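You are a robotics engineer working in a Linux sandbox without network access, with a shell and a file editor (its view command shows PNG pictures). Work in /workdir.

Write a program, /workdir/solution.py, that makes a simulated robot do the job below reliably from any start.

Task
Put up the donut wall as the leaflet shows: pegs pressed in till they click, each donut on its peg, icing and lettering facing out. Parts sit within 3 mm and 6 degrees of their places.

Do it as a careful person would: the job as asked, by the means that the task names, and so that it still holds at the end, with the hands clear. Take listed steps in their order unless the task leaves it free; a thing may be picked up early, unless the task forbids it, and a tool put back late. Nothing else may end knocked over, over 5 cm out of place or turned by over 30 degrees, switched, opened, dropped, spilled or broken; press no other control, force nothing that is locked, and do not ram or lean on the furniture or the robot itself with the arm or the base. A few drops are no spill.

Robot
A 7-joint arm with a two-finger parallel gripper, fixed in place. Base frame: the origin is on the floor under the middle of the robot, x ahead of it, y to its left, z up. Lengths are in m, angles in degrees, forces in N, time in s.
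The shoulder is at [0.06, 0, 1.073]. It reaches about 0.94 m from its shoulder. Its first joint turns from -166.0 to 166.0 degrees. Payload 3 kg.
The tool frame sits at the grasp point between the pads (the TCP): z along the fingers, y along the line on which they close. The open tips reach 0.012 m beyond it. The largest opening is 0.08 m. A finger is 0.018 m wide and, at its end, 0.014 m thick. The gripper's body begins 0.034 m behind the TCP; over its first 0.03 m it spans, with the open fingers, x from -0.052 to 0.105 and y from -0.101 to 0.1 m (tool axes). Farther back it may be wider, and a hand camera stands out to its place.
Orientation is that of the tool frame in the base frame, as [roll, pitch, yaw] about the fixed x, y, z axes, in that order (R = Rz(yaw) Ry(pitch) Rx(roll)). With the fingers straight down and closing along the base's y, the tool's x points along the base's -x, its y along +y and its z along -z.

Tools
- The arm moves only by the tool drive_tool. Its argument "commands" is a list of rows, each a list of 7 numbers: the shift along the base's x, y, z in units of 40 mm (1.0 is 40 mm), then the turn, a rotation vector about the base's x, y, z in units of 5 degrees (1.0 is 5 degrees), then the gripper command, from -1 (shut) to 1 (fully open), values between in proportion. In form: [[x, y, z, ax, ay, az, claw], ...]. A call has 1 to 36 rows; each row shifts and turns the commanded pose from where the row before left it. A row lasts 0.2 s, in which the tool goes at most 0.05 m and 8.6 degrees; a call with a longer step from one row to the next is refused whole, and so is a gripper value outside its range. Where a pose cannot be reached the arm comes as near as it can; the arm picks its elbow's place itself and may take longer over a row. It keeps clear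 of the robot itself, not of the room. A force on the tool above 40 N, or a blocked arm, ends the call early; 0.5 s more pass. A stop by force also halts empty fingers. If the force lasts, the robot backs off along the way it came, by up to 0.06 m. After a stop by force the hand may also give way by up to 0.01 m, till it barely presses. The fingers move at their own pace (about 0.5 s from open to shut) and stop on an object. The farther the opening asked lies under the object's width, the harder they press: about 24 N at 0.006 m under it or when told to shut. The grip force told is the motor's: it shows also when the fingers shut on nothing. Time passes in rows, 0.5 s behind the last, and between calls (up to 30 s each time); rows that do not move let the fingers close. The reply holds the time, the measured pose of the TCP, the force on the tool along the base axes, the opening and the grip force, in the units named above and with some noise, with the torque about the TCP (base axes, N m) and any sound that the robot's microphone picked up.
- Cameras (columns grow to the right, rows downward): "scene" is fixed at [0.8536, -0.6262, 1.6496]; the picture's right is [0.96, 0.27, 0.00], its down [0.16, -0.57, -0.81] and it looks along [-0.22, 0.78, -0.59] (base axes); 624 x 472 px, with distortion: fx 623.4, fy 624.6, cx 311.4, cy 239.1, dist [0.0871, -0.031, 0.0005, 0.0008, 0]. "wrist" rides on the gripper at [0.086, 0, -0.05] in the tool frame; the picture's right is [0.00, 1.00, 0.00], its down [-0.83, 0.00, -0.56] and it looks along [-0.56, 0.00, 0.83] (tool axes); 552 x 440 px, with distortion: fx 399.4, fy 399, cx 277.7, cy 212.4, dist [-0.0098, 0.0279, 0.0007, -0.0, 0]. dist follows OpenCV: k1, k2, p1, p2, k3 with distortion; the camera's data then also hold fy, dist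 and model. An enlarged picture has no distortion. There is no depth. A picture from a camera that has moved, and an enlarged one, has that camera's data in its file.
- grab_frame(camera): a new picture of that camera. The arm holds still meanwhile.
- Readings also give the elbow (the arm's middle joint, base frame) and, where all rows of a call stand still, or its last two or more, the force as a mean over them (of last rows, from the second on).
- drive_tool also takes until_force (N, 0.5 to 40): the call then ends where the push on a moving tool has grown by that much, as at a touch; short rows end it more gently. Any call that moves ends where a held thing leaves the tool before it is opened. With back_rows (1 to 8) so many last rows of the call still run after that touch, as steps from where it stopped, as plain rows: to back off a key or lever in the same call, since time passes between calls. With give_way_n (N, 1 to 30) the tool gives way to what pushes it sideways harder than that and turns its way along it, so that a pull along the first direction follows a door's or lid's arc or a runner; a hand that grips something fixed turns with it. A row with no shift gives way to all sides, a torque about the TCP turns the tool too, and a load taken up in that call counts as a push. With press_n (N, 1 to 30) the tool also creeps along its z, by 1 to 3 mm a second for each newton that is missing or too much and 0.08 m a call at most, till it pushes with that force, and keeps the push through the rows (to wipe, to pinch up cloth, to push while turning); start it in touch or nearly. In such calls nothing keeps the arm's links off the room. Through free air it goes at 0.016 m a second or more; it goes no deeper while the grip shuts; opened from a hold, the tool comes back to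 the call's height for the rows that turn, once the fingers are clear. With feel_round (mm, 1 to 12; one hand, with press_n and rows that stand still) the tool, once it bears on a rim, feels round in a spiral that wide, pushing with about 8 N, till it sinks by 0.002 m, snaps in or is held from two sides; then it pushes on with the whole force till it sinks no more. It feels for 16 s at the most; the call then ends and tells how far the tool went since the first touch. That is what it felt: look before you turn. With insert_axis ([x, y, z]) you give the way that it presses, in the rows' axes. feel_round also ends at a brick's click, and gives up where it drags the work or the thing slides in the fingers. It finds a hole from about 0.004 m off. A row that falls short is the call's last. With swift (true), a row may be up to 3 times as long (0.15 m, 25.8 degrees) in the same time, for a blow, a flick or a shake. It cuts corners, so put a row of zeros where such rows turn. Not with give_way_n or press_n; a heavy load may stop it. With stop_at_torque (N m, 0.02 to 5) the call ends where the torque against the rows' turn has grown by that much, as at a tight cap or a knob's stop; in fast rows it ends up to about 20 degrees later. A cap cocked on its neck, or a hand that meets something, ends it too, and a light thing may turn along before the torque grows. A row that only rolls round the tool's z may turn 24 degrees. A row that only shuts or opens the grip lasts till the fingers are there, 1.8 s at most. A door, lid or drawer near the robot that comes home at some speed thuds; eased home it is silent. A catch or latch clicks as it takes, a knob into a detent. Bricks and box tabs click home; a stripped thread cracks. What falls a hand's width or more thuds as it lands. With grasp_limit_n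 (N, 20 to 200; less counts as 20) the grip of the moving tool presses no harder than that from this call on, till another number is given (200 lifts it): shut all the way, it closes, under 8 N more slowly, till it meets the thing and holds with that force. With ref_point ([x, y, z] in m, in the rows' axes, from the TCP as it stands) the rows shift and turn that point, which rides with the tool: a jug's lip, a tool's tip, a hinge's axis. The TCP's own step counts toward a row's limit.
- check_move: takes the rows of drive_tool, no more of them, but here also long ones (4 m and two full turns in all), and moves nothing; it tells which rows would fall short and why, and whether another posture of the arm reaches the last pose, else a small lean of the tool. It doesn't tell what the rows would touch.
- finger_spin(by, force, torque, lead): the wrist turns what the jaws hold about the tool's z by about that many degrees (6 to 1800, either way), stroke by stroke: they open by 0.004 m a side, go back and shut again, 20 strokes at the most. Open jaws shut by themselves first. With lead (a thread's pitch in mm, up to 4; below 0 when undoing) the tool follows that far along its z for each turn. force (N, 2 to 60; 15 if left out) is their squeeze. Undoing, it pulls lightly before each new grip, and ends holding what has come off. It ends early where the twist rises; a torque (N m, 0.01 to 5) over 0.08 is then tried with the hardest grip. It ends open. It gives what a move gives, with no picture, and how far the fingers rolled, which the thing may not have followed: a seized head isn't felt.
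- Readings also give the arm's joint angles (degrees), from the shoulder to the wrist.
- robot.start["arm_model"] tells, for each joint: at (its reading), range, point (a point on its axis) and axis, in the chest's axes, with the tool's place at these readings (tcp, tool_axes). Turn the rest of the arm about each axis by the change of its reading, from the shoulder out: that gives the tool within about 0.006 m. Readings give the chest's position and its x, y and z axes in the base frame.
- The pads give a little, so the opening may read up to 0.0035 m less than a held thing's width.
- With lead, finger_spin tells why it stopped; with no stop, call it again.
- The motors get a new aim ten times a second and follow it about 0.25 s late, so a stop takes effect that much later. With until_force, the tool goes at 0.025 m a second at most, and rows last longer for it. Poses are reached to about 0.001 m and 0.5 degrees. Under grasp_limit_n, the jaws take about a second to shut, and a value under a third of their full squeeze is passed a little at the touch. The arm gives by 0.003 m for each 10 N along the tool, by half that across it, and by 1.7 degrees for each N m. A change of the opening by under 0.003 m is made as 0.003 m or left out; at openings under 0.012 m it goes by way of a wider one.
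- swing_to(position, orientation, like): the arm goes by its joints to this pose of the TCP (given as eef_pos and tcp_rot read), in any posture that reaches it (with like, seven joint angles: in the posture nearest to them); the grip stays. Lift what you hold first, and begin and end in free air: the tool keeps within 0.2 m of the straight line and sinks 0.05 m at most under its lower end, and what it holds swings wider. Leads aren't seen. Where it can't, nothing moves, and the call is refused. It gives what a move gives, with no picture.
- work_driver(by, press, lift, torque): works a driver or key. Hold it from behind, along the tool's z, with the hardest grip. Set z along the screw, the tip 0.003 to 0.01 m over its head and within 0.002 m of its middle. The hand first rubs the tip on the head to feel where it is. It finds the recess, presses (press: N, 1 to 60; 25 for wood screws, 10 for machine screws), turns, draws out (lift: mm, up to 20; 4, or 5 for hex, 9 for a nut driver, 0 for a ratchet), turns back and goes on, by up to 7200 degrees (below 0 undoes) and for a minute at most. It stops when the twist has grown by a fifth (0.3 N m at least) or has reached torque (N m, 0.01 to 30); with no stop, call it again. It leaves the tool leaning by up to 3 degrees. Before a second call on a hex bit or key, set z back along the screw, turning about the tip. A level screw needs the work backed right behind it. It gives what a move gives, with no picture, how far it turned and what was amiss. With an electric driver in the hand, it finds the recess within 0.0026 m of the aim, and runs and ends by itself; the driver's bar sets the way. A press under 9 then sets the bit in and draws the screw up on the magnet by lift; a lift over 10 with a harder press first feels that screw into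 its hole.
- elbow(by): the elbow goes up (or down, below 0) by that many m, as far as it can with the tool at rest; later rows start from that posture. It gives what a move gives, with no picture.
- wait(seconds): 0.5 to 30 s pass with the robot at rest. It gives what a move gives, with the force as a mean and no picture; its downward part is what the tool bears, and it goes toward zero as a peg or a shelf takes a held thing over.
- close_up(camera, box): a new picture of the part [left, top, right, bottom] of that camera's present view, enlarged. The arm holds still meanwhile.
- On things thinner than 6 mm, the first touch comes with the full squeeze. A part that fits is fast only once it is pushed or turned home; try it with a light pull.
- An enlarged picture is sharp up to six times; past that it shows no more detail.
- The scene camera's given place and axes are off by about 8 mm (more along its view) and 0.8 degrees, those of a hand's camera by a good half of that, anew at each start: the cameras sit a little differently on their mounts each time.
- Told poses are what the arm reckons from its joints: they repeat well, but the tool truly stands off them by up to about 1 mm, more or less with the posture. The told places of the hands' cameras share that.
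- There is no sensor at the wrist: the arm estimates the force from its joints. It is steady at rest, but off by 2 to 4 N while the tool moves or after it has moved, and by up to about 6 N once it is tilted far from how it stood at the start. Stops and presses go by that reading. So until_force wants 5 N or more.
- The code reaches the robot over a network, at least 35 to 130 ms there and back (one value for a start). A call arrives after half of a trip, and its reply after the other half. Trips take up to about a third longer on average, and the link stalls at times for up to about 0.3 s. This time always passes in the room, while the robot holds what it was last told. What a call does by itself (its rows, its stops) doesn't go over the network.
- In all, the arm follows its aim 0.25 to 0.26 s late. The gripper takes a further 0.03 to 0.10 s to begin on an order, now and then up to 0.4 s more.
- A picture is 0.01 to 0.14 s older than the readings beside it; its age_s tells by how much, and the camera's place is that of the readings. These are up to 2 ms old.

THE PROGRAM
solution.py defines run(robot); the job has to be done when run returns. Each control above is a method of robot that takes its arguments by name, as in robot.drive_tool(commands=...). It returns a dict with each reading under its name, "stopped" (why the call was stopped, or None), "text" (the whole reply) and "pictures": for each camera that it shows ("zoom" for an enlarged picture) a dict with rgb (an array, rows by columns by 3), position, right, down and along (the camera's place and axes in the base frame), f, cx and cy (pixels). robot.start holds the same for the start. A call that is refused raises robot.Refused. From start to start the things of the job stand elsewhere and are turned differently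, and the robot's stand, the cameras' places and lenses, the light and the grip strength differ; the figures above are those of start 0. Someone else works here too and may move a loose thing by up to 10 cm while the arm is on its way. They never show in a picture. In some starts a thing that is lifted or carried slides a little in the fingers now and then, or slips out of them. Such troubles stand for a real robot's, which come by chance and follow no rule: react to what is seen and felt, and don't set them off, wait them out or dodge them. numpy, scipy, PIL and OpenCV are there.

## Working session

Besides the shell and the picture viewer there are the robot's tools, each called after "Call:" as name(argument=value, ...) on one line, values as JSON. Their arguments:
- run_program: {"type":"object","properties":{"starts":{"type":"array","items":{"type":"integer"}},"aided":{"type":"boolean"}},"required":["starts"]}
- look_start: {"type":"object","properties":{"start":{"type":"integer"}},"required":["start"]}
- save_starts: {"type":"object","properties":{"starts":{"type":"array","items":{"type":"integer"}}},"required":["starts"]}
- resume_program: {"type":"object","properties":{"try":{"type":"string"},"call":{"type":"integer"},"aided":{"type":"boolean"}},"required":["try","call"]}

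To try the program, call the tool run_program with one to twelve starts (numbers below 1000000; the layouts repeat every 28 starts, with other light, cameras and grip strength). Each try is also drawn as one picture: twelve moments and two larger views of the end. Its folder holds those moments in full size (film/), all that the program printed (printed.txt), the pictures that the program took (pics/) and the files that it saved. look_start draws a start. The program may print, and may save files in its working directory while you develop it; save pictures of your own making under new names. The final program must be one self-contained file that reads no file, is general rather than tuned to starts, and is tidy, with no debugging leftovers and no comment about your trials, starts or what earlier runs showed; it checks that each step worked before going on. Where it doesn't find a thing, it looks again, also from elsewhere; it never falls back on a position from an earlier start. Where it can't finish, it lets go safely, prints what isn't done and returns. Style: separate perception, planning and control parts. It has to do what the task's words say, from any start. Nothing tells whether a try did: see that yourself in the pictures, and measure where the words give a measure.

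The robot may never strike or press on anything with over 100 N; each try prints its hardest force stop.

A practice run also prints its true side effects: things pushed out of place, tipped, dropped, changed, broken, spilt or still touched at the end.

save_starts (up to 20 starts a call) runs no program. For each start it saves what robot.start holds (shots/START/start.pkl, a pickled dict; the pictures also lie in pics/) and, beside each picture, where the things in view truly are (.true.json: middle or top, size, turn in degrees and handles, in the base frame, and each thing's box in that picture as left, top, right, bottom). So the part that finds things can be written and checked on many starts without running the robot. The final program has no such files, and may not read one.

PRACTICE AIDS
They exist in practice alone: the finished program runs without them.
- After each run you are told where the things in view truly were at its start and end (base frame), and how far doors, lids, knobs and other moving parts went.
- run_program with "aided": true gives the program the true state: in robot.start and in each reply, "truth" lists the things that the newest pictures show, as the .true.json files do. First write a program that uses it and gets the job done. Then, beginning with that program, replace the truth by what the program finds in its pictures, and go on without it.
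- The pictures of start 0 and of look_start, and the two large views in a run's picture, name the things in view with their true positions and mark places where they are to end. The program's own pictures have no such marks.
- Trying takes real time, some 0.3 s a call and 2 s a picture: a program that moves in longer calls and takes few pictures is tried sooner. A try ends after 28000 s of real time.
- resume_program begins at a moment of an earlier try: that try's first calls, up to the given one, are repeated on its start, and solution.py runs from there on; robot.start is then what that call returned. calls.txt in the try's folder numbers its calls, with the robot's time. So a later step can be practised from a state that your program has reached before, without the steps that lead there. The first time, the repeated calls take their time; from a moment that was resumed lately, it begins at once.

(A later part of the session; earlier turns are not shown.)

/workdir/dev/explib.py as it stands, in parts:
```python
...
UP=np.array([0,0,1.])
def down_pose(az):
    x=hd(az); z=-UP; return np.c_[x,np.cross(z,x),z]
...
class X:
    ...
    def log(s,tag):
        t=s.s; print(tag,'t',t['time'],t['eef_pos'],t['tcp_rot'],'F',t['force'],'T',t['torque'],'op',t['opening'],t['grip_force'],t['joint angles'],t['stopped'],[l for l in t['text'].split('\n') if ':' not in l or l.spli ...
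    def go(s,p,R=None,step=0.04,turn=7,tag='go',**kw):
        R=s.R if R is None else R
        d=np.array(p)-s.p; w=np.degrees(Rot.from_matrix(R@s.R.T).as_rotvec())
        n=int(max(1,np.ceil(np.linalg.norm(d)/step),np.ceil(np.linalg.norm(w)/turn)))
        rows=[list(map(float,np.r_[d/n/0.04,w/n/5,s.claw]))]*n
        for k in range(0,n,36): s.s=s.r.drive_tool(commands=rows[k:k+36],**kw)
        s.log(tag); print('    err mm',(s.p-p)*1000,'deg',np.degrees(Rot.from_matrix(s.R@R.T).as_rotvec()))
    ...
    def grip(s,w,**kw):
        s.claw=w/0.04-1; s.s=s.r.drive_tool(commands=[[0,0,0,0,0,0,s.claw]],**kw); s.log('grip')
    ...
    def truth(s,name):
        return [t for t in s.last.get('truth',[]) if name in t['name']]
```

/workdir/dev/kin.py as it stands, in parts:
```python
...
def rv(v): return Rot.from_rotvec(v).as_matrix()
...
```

View /workdir/dev/g.png

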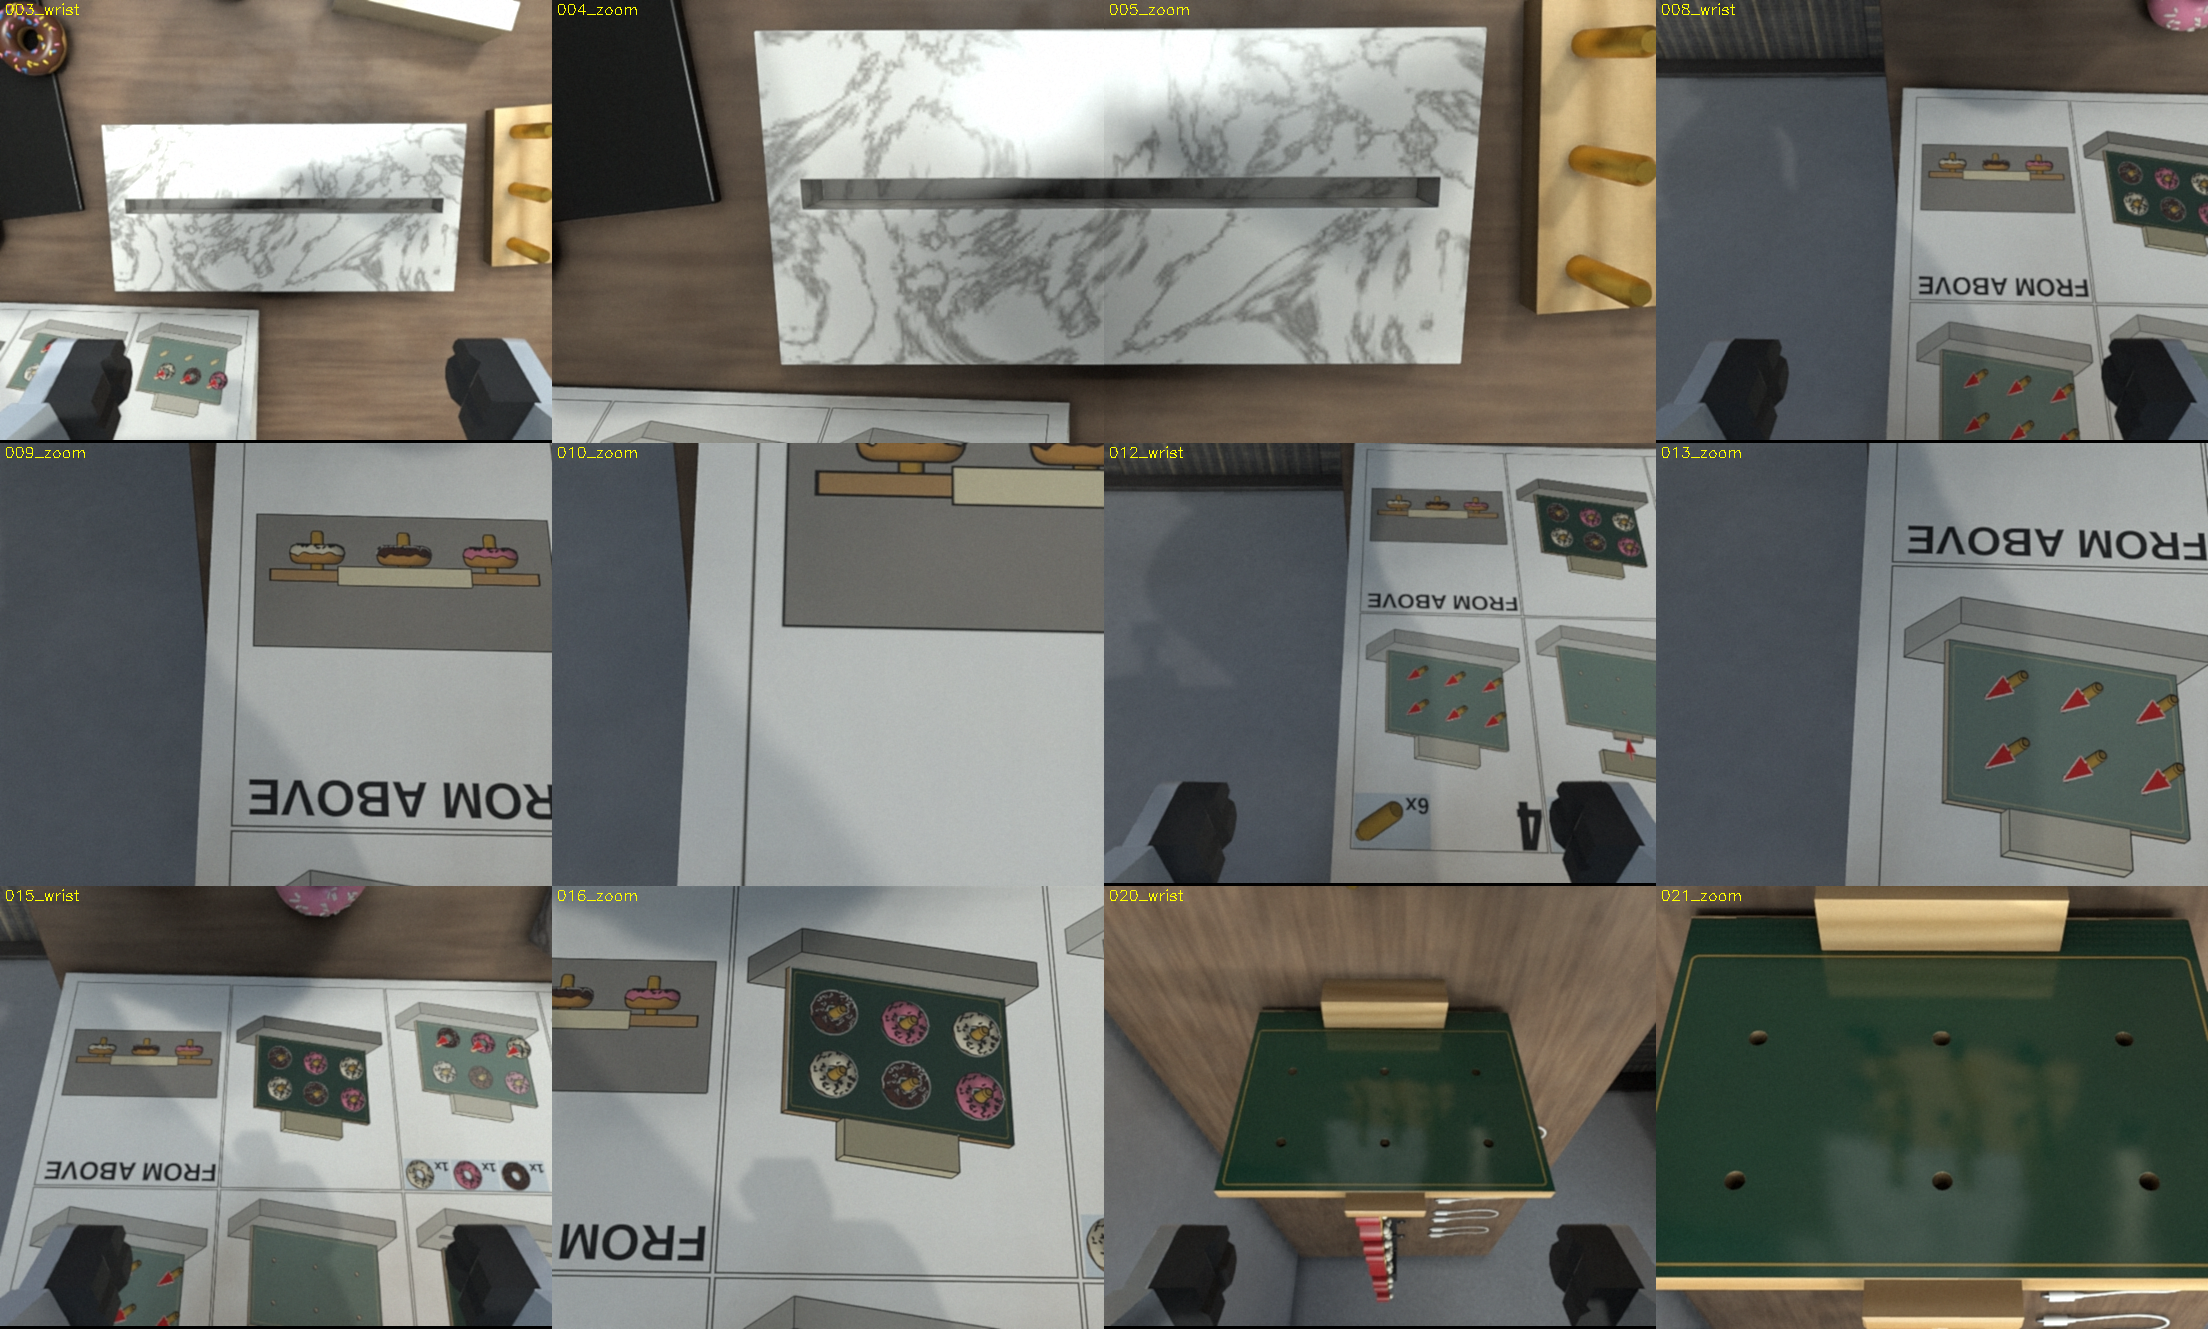

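View /workdir/dev/g2.png

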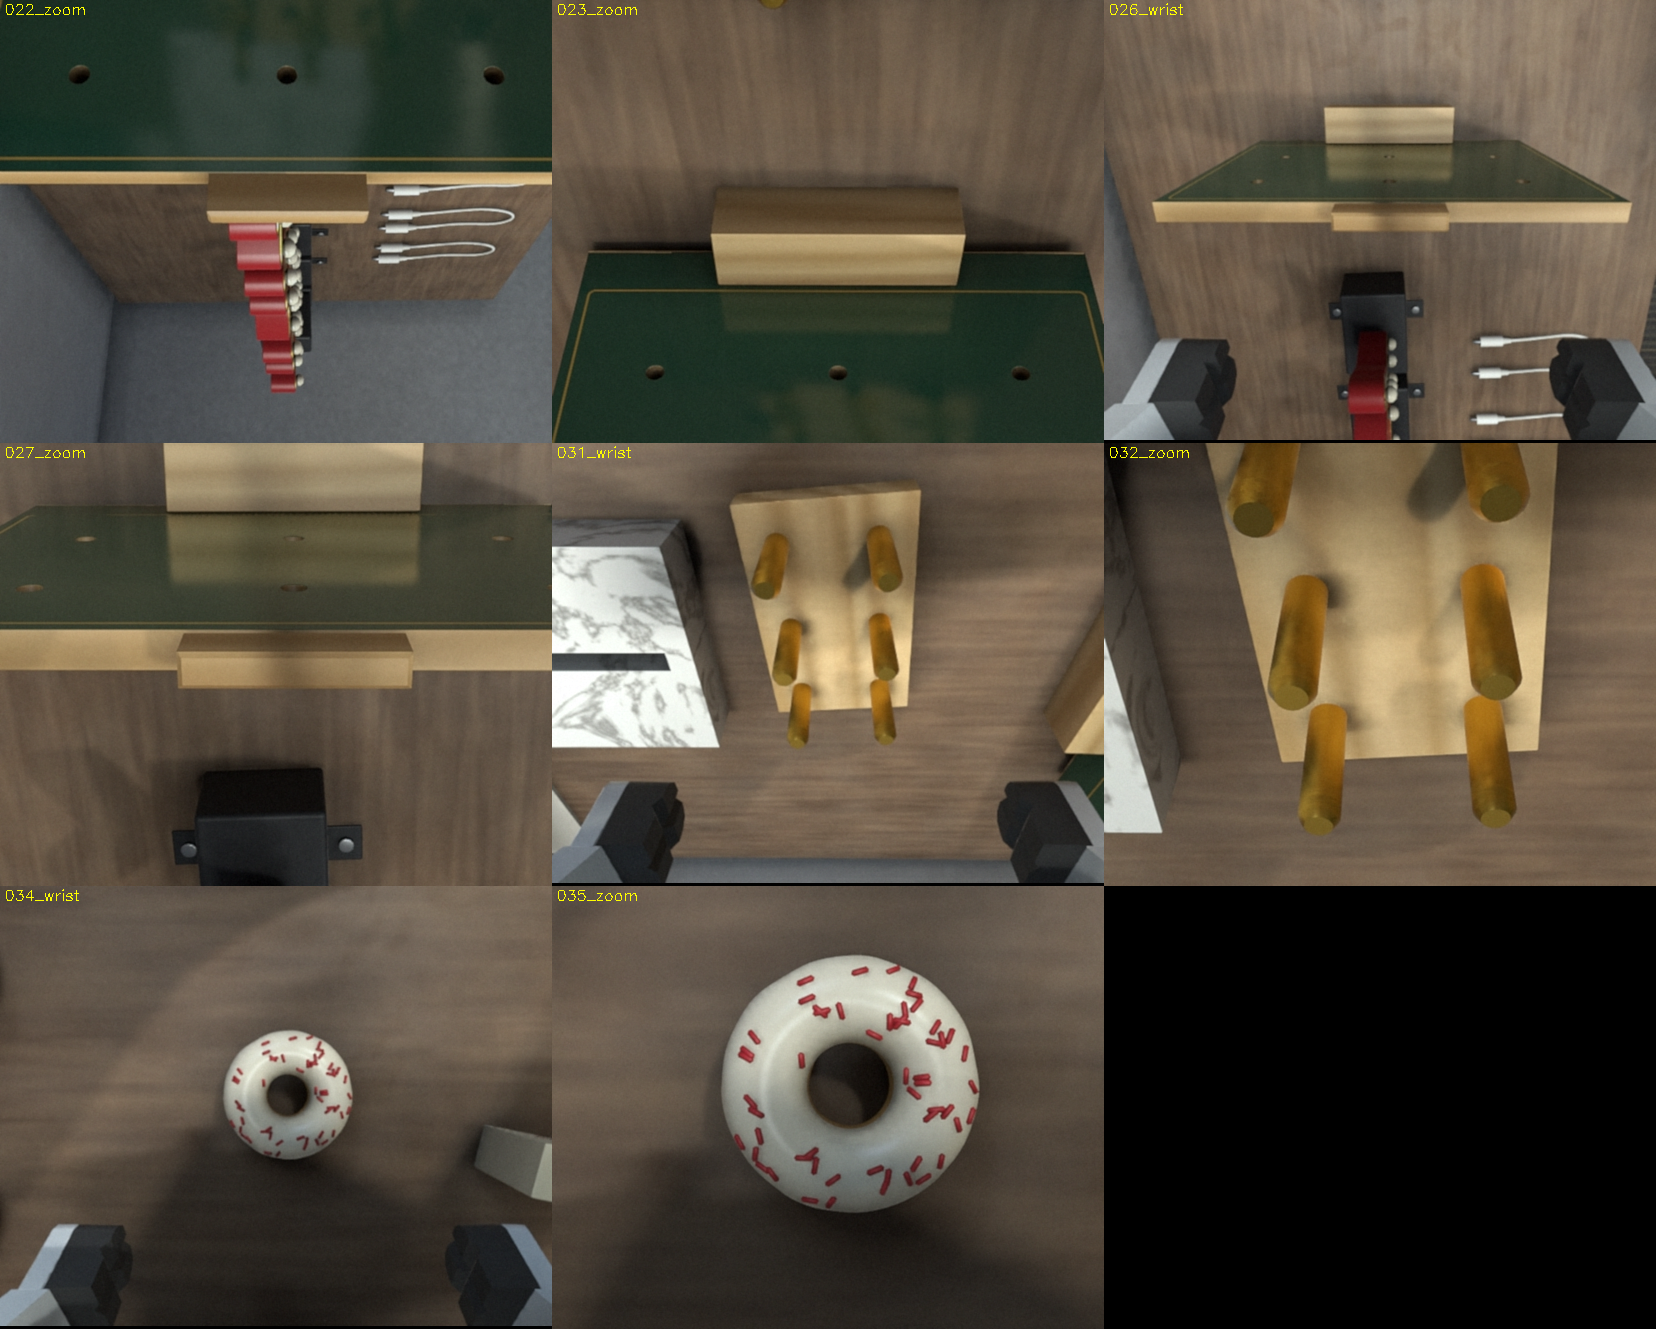

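```bash
cd /workdir; cat > dev/vis.py <<'E'
import cv2, json, numpy as np
def load(path):
    j=json.load(open(path[:-4]+'.json')); j={k:(np.array(v) if isinstance(v,list) else v) for k,v in j.items()}
    j['rgb']=cv2.imread(path)[:,:,::-1].copy(); return j
def KD(p): return np.array([[p['f'],0,p['cx']],[0,p.get('fy',p['f']),p['cy']],[0,0,1.]]),np.array(p.get('dist',np.zeros(5)),float)
def RR(p):
    R=np.array([p['right'],p['down'],p['along']]); u,_,v=np.linalg.svd(R); return u@v
def proj(p,X):
    K,D=KD(p); X=(np.reshape(X,(-1,3))-p['position'])@RR(p).T
    return cv2.projectPoints(X,np.zeros(3),np.zeros(3),K,D)[0][:,0]
def ray(p,uv):
    K,D=KD(p); n=cv2.undistortPoints(np.array(uv,float).reshape(-1,1,2),K,D)[:,0]
    return np.c_[n,np.ones(len(n))]@RR(p)
def hit(p,uv,o,n):
    d=ray(p,uv); return p['position']+d*((np.array(o)-p['position'])@n/(d@n))[:,None]
def rect(p,o,u,v,ur,vr,res):
    a=np.arange(ur[0],ur[1],res); b=np.arange(vr[1],vr[0],-res)
    A,B=np.meshgrid(a,b); X=np.array(o)+A[...,None]*u+B[...,None]*v
    uv=proj(p,X).reshape(A.shape+(2,)).astype(np.float32)
    return cv2.remap(p['rgb'],uv[...,0],uv[...,1],cv2.INTER_CUBIC)
def save(n,im): cv2.imwrite(n,im[:,:,::-1] if im.ndim==3 else im)
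E
cat > dev/t2.py <<'E'
import sys; sys.path.insert(0,'dev')
from vis import *
np.set_printoptions(precision=4,suppress=True)
D='runs/005_start16/pics/'
p=load(D+'009_zoom.png'); save('dev/a.png',cv2.resize(p['rgb'][50:230,230:],None,fx=5,fy=5,interpolation=cv2.INTER_CUBIC))
hd=lambda a:np.array([np.cos(np.radians(a)),np.sin(np.radians(a)),0]); UP=np.array([0,0,1.])
p=load(D+'003_wrist.png'); a=rect(p,[0.488,0.325,0.772],hd(-45),hd(45),(-.16,.16),(-.08,.08),0.0002)
p=load(D+'020_wrist.png'); b=rect(p,np.array([0.206, 0.624, 0.748])+0.006*hd(-47),hd(43),UP,(-.16,.16),(-.01,.23),0.0002)
save('dev/b.png',np.vstack([a,b]))
E
python3 dev/t2.py
```

```text
(no output)
```

View /workdir/dev/a.png

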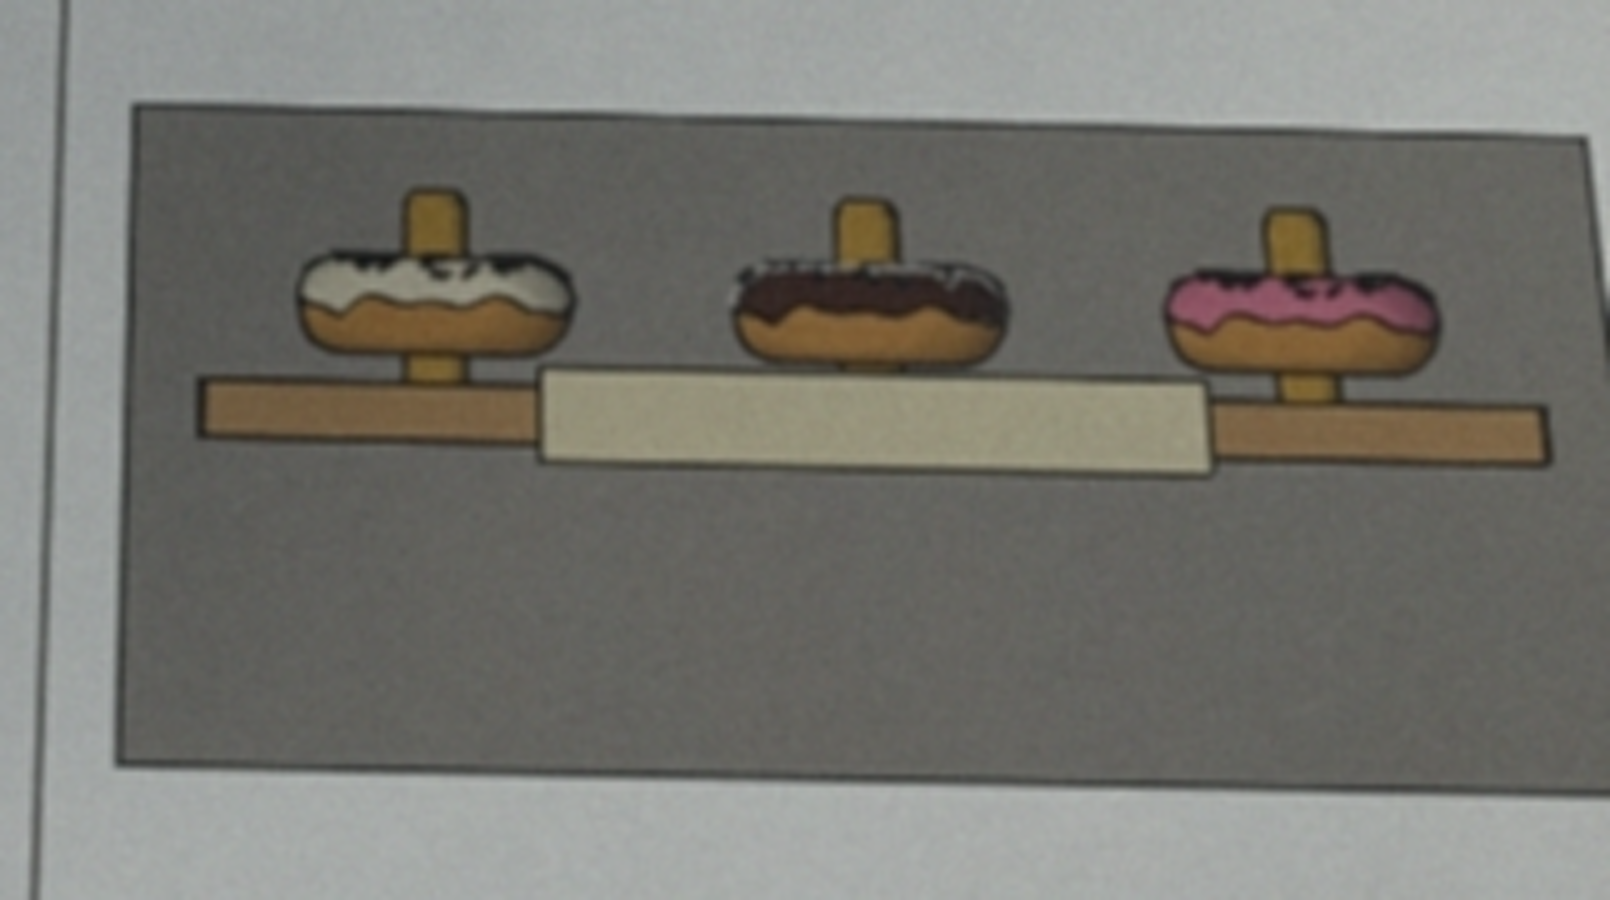

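View /workdir/dev/b.png

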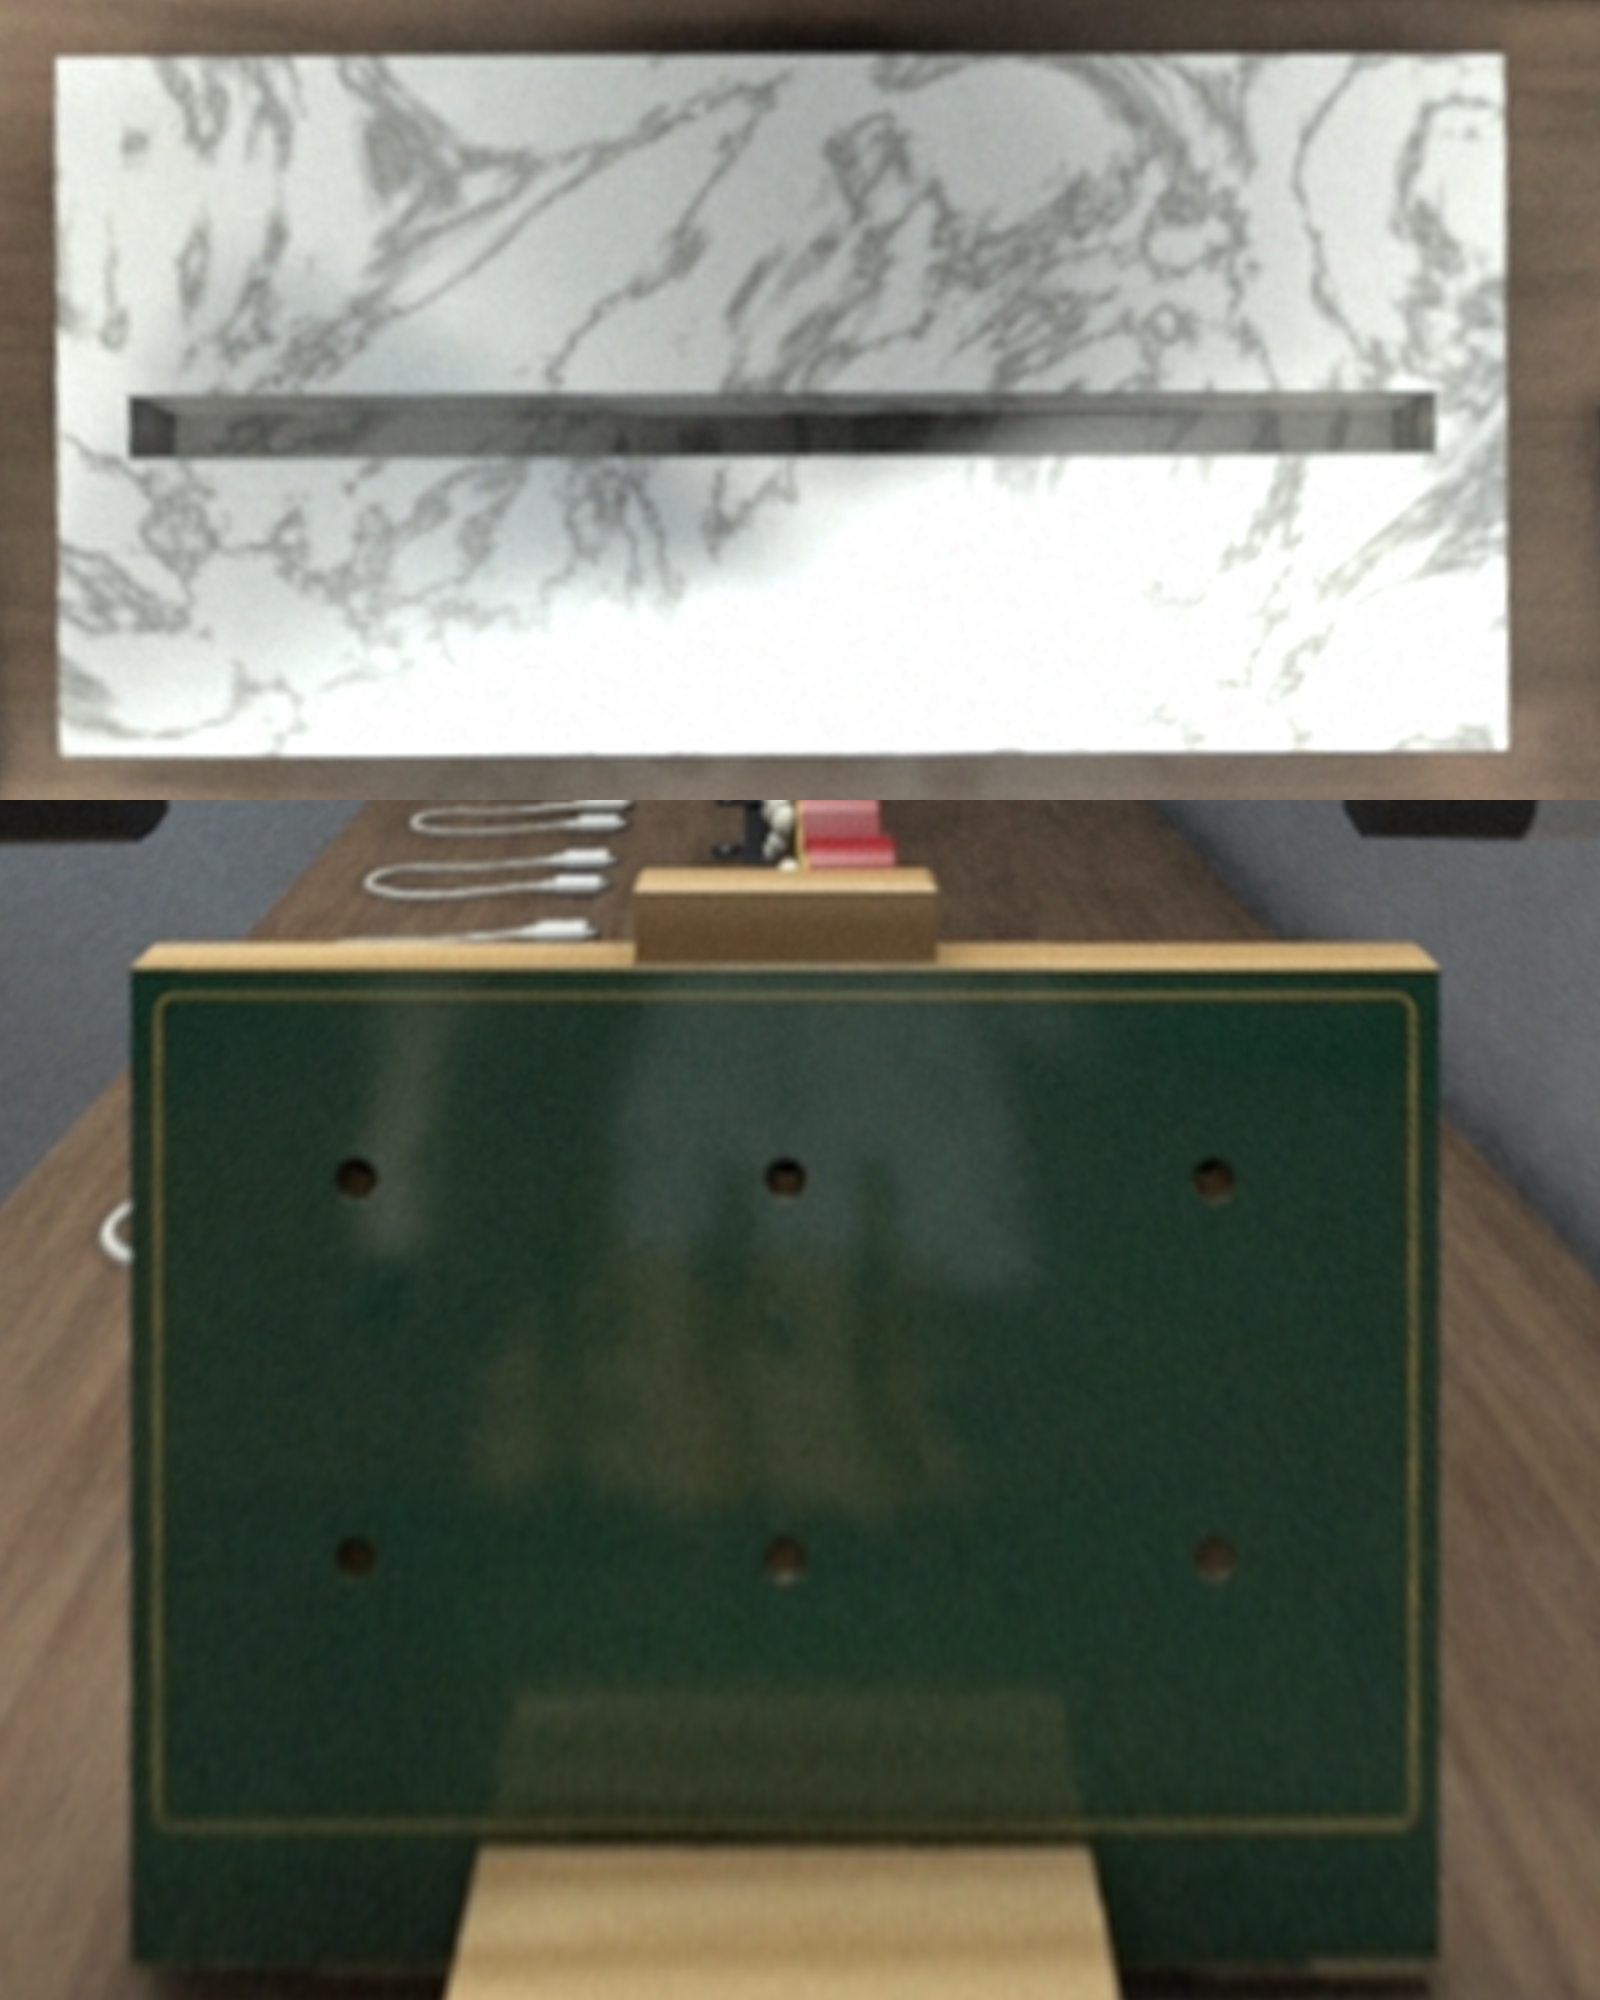

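```bash
cd /workdir; cat > dev/t3.py <<'E'
import json,numpy as np
for i in range(28):
    t=json.load(open(f'shots/{i}/pics/000_scene.true.json'))['things']+json.load(open(f'shots/{i}/pics/000_wrist.true.json'))['things']
    d={(x['name'],tuple(x['centre'])):x for x in t}
    R=lambda x:np.hypot(x['centre'][0]-.06,x['centre'][1]); A=lambda x:np.degrees(np.arctan2(x['centre'][1],x['centre'][0]-.06))
    g=lambda n:[x for x in d.values() if n in x['name']]
    s=g('sign')[0]; b=g('peg board')[0]
    print(i,'sign r %.3f rel %4.0f'%(R(s),(s['yaw']-A(s)+90)%180-90),'| board r %.3f rel %4.0f'%(R(b),(b['yaw']-A(b)+90)%180-90),'| pegs %.2f'%max(R(x) for x in g('donut peg')),'| foot',['%.2f'%R(x) for x in g('foot')],'| donuts',' '.join('%.3f(%d)'%(R(x),x['tilt']) for x in sorted(g('ring'),key=R)))
E
python3 dev/t3.py
```

```text
0 sign r 0.587 rel    9 | board r 0.740 rel  -19 | pegs 0.68 | foot [] | donuts 0.581(0) 0.583(0) 0.620(0) 0.720(0) 0.771(15) 0.852(13)
1 sign r 0.547 rel   11 | board r 0.681 rel    1 | pegs 0.62 | foot [] | donuts 0.528(0) 0.566(0) 0.607(0) 0.708(17) 0.720(0) 0.848(14)
2 sign r 0.710 rel   66 | board r 0.811 rel  -26 | pegs 0.59 | foot [] | donuts 0.428(0) 0.491(0) 0.540(0) 0.679(0) 0.722(0) 0.792(12)
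3 sign r 0.422 rel  -75 | board r 0.635 rel  -40 | pegs 0.50 | foot [] | donuts 0.467(0) 0.556(0) 0.742(10) 0.770(13) 0.783(0) 0.848(0)
4 sign r 0.792 rel   69 | board r 0.678 rel  -32 | pegs 0.67 | foot [] | donuts 0.539(0) 0.582(0) 0.747(0) 0.802(0) 0.817(0) 0.884(0)
5 sign r 0.741 rel   40 | board r 0.719 rel  -47 | pegs 0.62 | foot [] | donuts 0.416(0) 0.462(0) 0.493(0) 0.503(0) 0.664(0) 0.787(0)
6 sign r 0.767 rel  -33 | board r 0.760 rel   -6 | pegs 0.53 | foot ['0.63'] | donuts 0.452(15) 0.487(0) 0.506(0) 0.618(0) 0.620(0) 0.710(0)
7 sign r 0.607 rel    9 | board r 0.847 rel  -39 | pegs 0.76 | foot [] | donuts 0.584(0) 0.633(0) 0.727(0) 0.729(0) 0.807(0) 0.874(0)
8 sign r 0.772 rel    6 | board r 0.788 rel  -67 | pegs 0.59 | foot ['0.58'] | donuts 0.358(12) 0.368(0) 0.436(0) 0.445(0) 0.545(0) 0.655(0)
9 sign r 0.891 rel   73 | board r 0.744 rel  -34 | pegs 0.63 | foot ['0.73'] | donuts 0.493(0) 0.540(0) 0.570(0) 0.591(0) 0.678(17) 0.692(0)
10 sign r 0.761 rel  -87 | board r 0.674 rel  -38 | pegs 0.63 | foot ['0.59'] | donuts 0.410(0) 0.492(0) 0.510(0) 0.579(0) 0.656(0) 0.659(16)
11 sign r 0.808 rel  -27 | board r 0.826 rel  -15 | pegs 0.78 | foot [] | donuts 0.504(0) 0.580(0) 0.673(10) 0.704(0) 0.800(0) 0.810(12)
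12 sign r 0.769 rel   45 | board r 0.640 rel  -28 | pegs 0.54 | foot ['0.59'] | donuts 0.420(10) 0.445(17) 0.550(0) 0.604(10) 0.662(0) 0.687(16)
13 sign r 0.752 rel   -7 | board r 0.831 rel  -14 | pegs 0.63 | foot ['0.74'] | donuts 0.587(0) 0.591(0) 0.600(0) 0.713(17) 0.737(0) 0.798(0)
14 sign r 0.895 rel  -74 | board r 0.736 rel  -55 | pegs 0.75 | foot [] | donuts 0.448(10) 0.489(0) 0.557(0) 0.644(0) 0.735(12) 0.743(0)
15 sign r 0.790 rel  -54 | board r 0.771 rel  -54 | pegs 0.73 | foot ['0.69'] | donuts 0.553(0) 0.560(0) 0.575(0) 0.629(15) 0.679(16) 0.721(0)
16 sign r 0.376 rel   73 | board r 0.641 rel  -34 | pegs 0.59 | foot ['0.54'] | donuts 0.356(0) 0.393(13) 0.482(0) 0.561(14) 0.657(16) 0.695(12)
17 sign r 0.684 rel  -56 | board r 0.744 rel    3 | pegs 0.57 | foot [] | donuts 0.516(0) 0.593(0) 0.705(0) 0.750(0) 0.781(0) 0.837(12)
18 sign r 0.565 rel  -78 | board r 0.681 rel  -54 | pegs 0.58 | foot [] | donuts 0.486(0) 0.545(0) 0.562(5) 0.663(0) 0.703(0) 0.821(11)
19 sign r 0.859 rel  -79 | board r 0.727 rel  -49 | pegs 0.66 | foot [] | donuts 0.474(0) 0.493(0) 0.545(0) 0.585(0) 0.650(0) 0.702(0)
20 sign r 0.836 rel   24 | board r 0.721 rel  -19 | pegs 0.61 | foot [] | donuts 0.470(0) 0.539(0) 0.574(8) 0.662(16) 0.674(0) 0.729(16)
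21 sign r 0.598 rel  -54 | board r 0.779 rel  -22 | pegs 0.78 | foot [] | donuts 0.549(0) 0.587(0) 0.678(0) 0.757(14) 0.800(0) 0.830(0)
22 sign r 0.822 rel  -35 | board r 0.719 rel   -1 | pegs 0.70 | foot [] | donuts 0.555(0) 0.626(0) 0.695(0) 0.716(0) 0.813(0) 0.846(9)
23 sign r 0.678 rel  -88 | board r 0.852 rel  -20 | pegs 0.74 | foot [] | donuts 0.594(0) 0.665(0) 0.709(0) 0.798(12) 0.823(12) 0.829(0)
24 sign r 0.641 rel   26 | board r 0.826 rel  -23 | pegs 0.74 | foot [] | donuts 0.557(0) 0.576(0) 0.691(0) 0.694(0) 0.782(0) 0.808(0)
25 sign r 0.865 rel   45 | board r 0.779 rel  -58 | pegs 0.69 | foot ['0.68'] | donuts 0.449(0) 0.528(0) 0.655(0) 0.723(0) 0.770(8) 0.846(0)
26 sign r 0.819 rel  -35 | board r 0.757 rel  -38 | pegs 0.67 | foot [] | donuts 0.432(0) 0.495(0) 0.558(0) 0.612(0) 0.686(0) 0.755(0)
27 sign r 0.562 rel   12 | board r 0.860 rel  -38 | pegs 0.76 | foot [] | donuts 0.557(0) 0.559(0) 0.583(0) 0.699(9) 0.821(0) 0.872(0)
```

```bash
cd /workdir; cat dev/vis.py >> dev/explib.py; cat >> dev/explib.py <<'E'
def zoom_on(x,cam,P,half):
    pic=x.r.start['pictures']['scene'] if cam=='scene' and 'scene' in x.r.start['pictures'] else x.pic(cam)['pictures'][cam]
    uv=proj(pic,P)[0]; h=half*pic['f']/((np.array(P)-pic['position'])@pic['along'])
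    H,W=pic['rgb'].shape[:2]
    return x.pic(cam,[int(max(0,uv[0]-h*W/H)),int(max(0,uv[1]-h)),int(min(W,uv[0]+h*W/H)),int(min(H,uv[1]+h))])
E
cat > dev/e2.py <<'E'
def run(robot):
    x=X(robot); T={t['name']:t for t in robot.start['truth']}
    sc=robot.start['pictures']['scene']; al=sc['along']
    P=sc['position']+0.75*al-0.05*sc['down']
    z=sc['down']; R=np.c_[-sc['right'],np.cross(z,-sc['right']),z]
    x.go(P,down_pose(180)); x.go(P,R); x.go(P,R); x.go(P,R)
    print('zero rows'); x.s=robot.drive_tool(commands=[[0,0,0,0,0,0,1]]*2); x.log('z')
    for k in range(4):
        x.s=robot.drive_tool(commands=[[0.0003/0.04,0,0,0,0,0,1]]); x.log('step.3')
    for k in range(4):
        x.s=robot.drive_tool(commands=[[0,0,0,0,0,0.1/5,1]]); x.log('turn.1')
    x.go(P,R); x.go(P,R)
    zoom_on(x,'scene',P-0.03*z,0.075); zoom_on(x,'scene',P-0.12*z,0.17)
    R2=R@rv([0,0,np.pi/2]); x.go(P,R2); x.go(P,R2)
    zoom_on(x,'scene',P-0.03*z,0.085); zoom_on(x,'scene',P-0.12*z,0.17)
    # donut
    d=np.array([0.381,0.155,0.754]); Rd=down_pose(150)
    x.go(d+[0,0,0.12],Rd); x.go(d+[0,0,0.01],Rd); x.go(d,Rd); x.go(d,Rd); x.pic()
    for w in (0.062,0.057,0.0535,0.050):
        x.grip(w); x.s=robot.wait(seconds=0.5); x.log('w'); 
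    x.pic(); print(x.truth('white'))
    x.go(d+[0,0,0.05],Rd); x.pic(); print(x.truth('white'))
    x.go(d+[0,0,0.0005],Rd); x.grip(0.07); x.go(d+[0,0,0.15],Rd)
    # peg
    g=np.array([0.27,0.448,0.790]); Rg=down_pose(229)
    x.go(g+[0,0,0.1],Rg); x.grip(0.03); x.go(g,Rg); x.go(g,Rg); x.pic(); x.grip(0.0); x.pic()
    x.go(g+[0,0,0.03],Rg,step=0.005); x.pic(); print(x.truth('peg'))
    x.go(g+[0,0,0.1],Rg); x.pic('wrist',[184,260,368,440])
    x.go(P,R);zoom_on(x,'scene',P+0.015*z,0.04)
    x.go(P,R2);zoom_on(x,'scene',P+0.015*z,0.04)
E
cat dev/kin.py dev/explib.py dev/e2.py > solution.py
```

```text
(no output)
```

Call:
run_program(starts=[16], aided=true)

```text
start 16: the program ran to its end; ended at 55 s after 55 calls; force stops 0; side effects: dw peg0 is still touched; picture: runs/006_start16/film.png
truly, at the start (base frame, m): peg board middle [0.206, 0.624, 0.856], turned 43.0 degrees; donut sign middle [0.301, 0.288, 0.761], turned -57.0 degrees; pink ring donut middle [0.701, 0.143, 0.756], turned -38.0 degrees; brown ring donut middle [0.534, 0.085, 0.757], turned 17.0 degrees; white ring donut middle [0.381, 0.155, 0.75], turned 29.0 degrees; white ring donut middle [0.752, 0.061, 0.755], turned 15.0 degrees; pink ring donut middle [0.609, -0.114, 0.755], turned 158.0 degrees; brown ring donut middle [0.453, 0.012, 0.755], turned -71.0 degrees; donut peg middle [0.27, 0.448, 0.773], turned -41.0 degrees; donut peg middle [0.301, 0.485, 0.773], turned -41.0 degrees; donut peg middle [0.333, 0.521, 0.773], turned -41.0 degrees; donut peg middle [0.306, 0.417, 0.773], turned -41.0 degrees; donut peg middle [0.338, 0.453, 0.773], turned -41.0 degrees; donut peg middle [0.369, 0.49, 0.773], turned -41.0 degrees; slate platter middle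 [0.605, 0.042, 0.743], turned -39.0 degrees; marble foot middle [0.488, 0.325, 0.756], turned -45.0 degrees
truly, at the end (base frame, m): peg board middle [0.206, 0.624, 0.856], turned 43.0 degrees; donut sign middle [0.301, 0.288, 0.761], turned -57.0 degrees; pink ring donut middle [0.701, 0.143, 0.756], turned -38.0 degrees; brown ring donut middle [0.534, 0.085, 0.757], turned 17.0 degrees; white ring donut middle [0.365, 0.212, 0.75], turned -11.0 degrees; white ring donut middle [0.752, 0.061, 0.755], turned 15.0 degrees; pink ring donut middle [0.609, -0.114, 0.755], turned 158.0 degrees; brown ring donut middle [0.453, 0.012, 0.755], turned -71.0 degrees; donut peg middle [0.476, -0.003, 1.001], turned -167.0 degrees; donut peg middle [0.301, 0.485, 0.773], turned -41.0 degrees; donut peg middle [0.333, 0.521, 0.773], turned -41.0 degrees; donut peg middle [0.306, 0.417, 0.773], turned -41.0 degrees; donut peg middle [0.338, 0.453, 0.773], turned -41.0 degrees; donut peg middle [0.369, 0.49, 0.773], turned -41.0 degrees; slate platter middle [0.605, 0.042, 0.743], turned -39.0 degrees; marble foot middle [0.488, 0.325, 0.756], turned -45.0 degrees
.2, 0.9, 1.1] T [-0.16, -0.08, 0.08] op 0.0109 43.3 [38.6, 25.6, 22.6, 136.1, -26.9, 22.2, 35.2] None ['mean force: [-0.29, 0.32, 0.71]', "joints allow a turn about the tool's z of: [140.0, -270.0]"] []
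go t 46.6 [0.2697, 0.4485, 0.8198] [179.9, -0.1, -130.9] F [0.4, 0.1, -0.2] T [0.11, 0.1, -0.07] op 0.0109 43.0 [35.3, 21.2, 26.8, 137.2, -22.0, 25.4, 31.5] None ["joints allow a turn about the tool's z of: [140.0, -270.0]"] []
    err mm [-0.3  0.5 -0.2] deg [-0.01    0.1411  0.0999]
[{'name': 'peg board', 'centre': [0.206, 0.624, 0.856], 'size': [0.26, 0.216, 0.012], 'yaw': 43.0, 'tilt': 90, 'foot_top_z': [0.748, 0.964]}, {'name': 'donut peg', 'centre': [0.269, 0.449, 0.802], 'size': [0.012, 0.012, 0.051], 'yaw': -41.0, 'tilt': 1, 'foot_top_z': [0.776, 0.827]}, {'name': 'donut peg', 'centre': [0.301, 0.485, 0.773], 'size': [0.012, 0.012, 0.051], 'yaw': -41.0, 'tilt': 0, 'foot_top_z': [0.747, 0.798]}, {'name': 'donut peg', 'centre': [0.333, 0.521, 0.773], 'size': [0.012, 0.012, 0.051], 'yaw': -41.0, 'tilt': 0, 'foot_top_z': [0.747, 0.798]}, {'name': 'donut peg', 'centre': [0.306, 0.417, 0.773], 'size': [0.012, 0.012, 0.051], 'yaw': -41.0, 'tilt': 0, 'foot_top_z': [0.747, 0.798]}, {'name': 'donut peg', 'centre': [0.338, 0.453, 0.773], 'size': [0.012, 0.012, 0.051], 'yaw': -41.0, 'tilt': 0, 'foot_top_z': [0.747, 0.798]}, {'name': 'donut peg', 'centre': [0.369, 0.49, 0.773], 'size': [0.012, 0.012, 0.051], 'yaw': -41.0, 'tilt': 0, 'foot_top_z': [0.747, 0.798]}, {'name': 'peg holder', 'centre': [0.319, 0.469, 0.748], 'size': [0.084, 0.136, 0.016], 'yaw': -41.0, 'tilt': 0, 'foot_top_z': [0.74, 0.756]}]
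go t 47.8 [0.2703, 0.4473, 0.8895] [179.9, -0.2, -131.5] F [0.3, 0.0, 0.6] T [-0.04, 0.11, -0.02] op 0.0109 42.6 [29.9, 10.3, 34.1, 138.3, -10.0, 33.7, 23.4] None ["joints allow a turn about the tool's z of: [100.0, -260.0]"] []
    err mm [ 0.3 -0.7 -0.5] deg [-0.0844  0.2071 -0.5002]
go t 51.4 [0.4756, 0.0065, 1.0161] [-145.0, 0.0, -178.4] F [-0.1, -0.8, -1.1] T [0.07, -0.01, -0.06] op 0.0108 43.6 [-1.5, -14.4, 14.7, 144.6, -35.3, 61.9, 31.5] None ["joints allow a turn about the tool's z of: [90.0, -240.0]"] []
    err mm [ 0.485  0.27  -0.15 ] deg [-0.1293 -0.0025  0.2299]
go t 54.7 [0.4758, 0.0068, 1.0152] [-179.9, 34.9, 91.5] F [-0.6, -1.2, 0.3] T [0.09, -0.12, 0.0] op 0.0108 42.6 [-15.3, -15.8, 28.0, 144.9, -31.6, 60.0, 118.7] None ["joints allow a turn about the tool's z of: [0.0, -330.0]"] []
    err mm [ 0.685  0.57  -1.05 ] deg [-0.0314  0.0821  0.0727]
```

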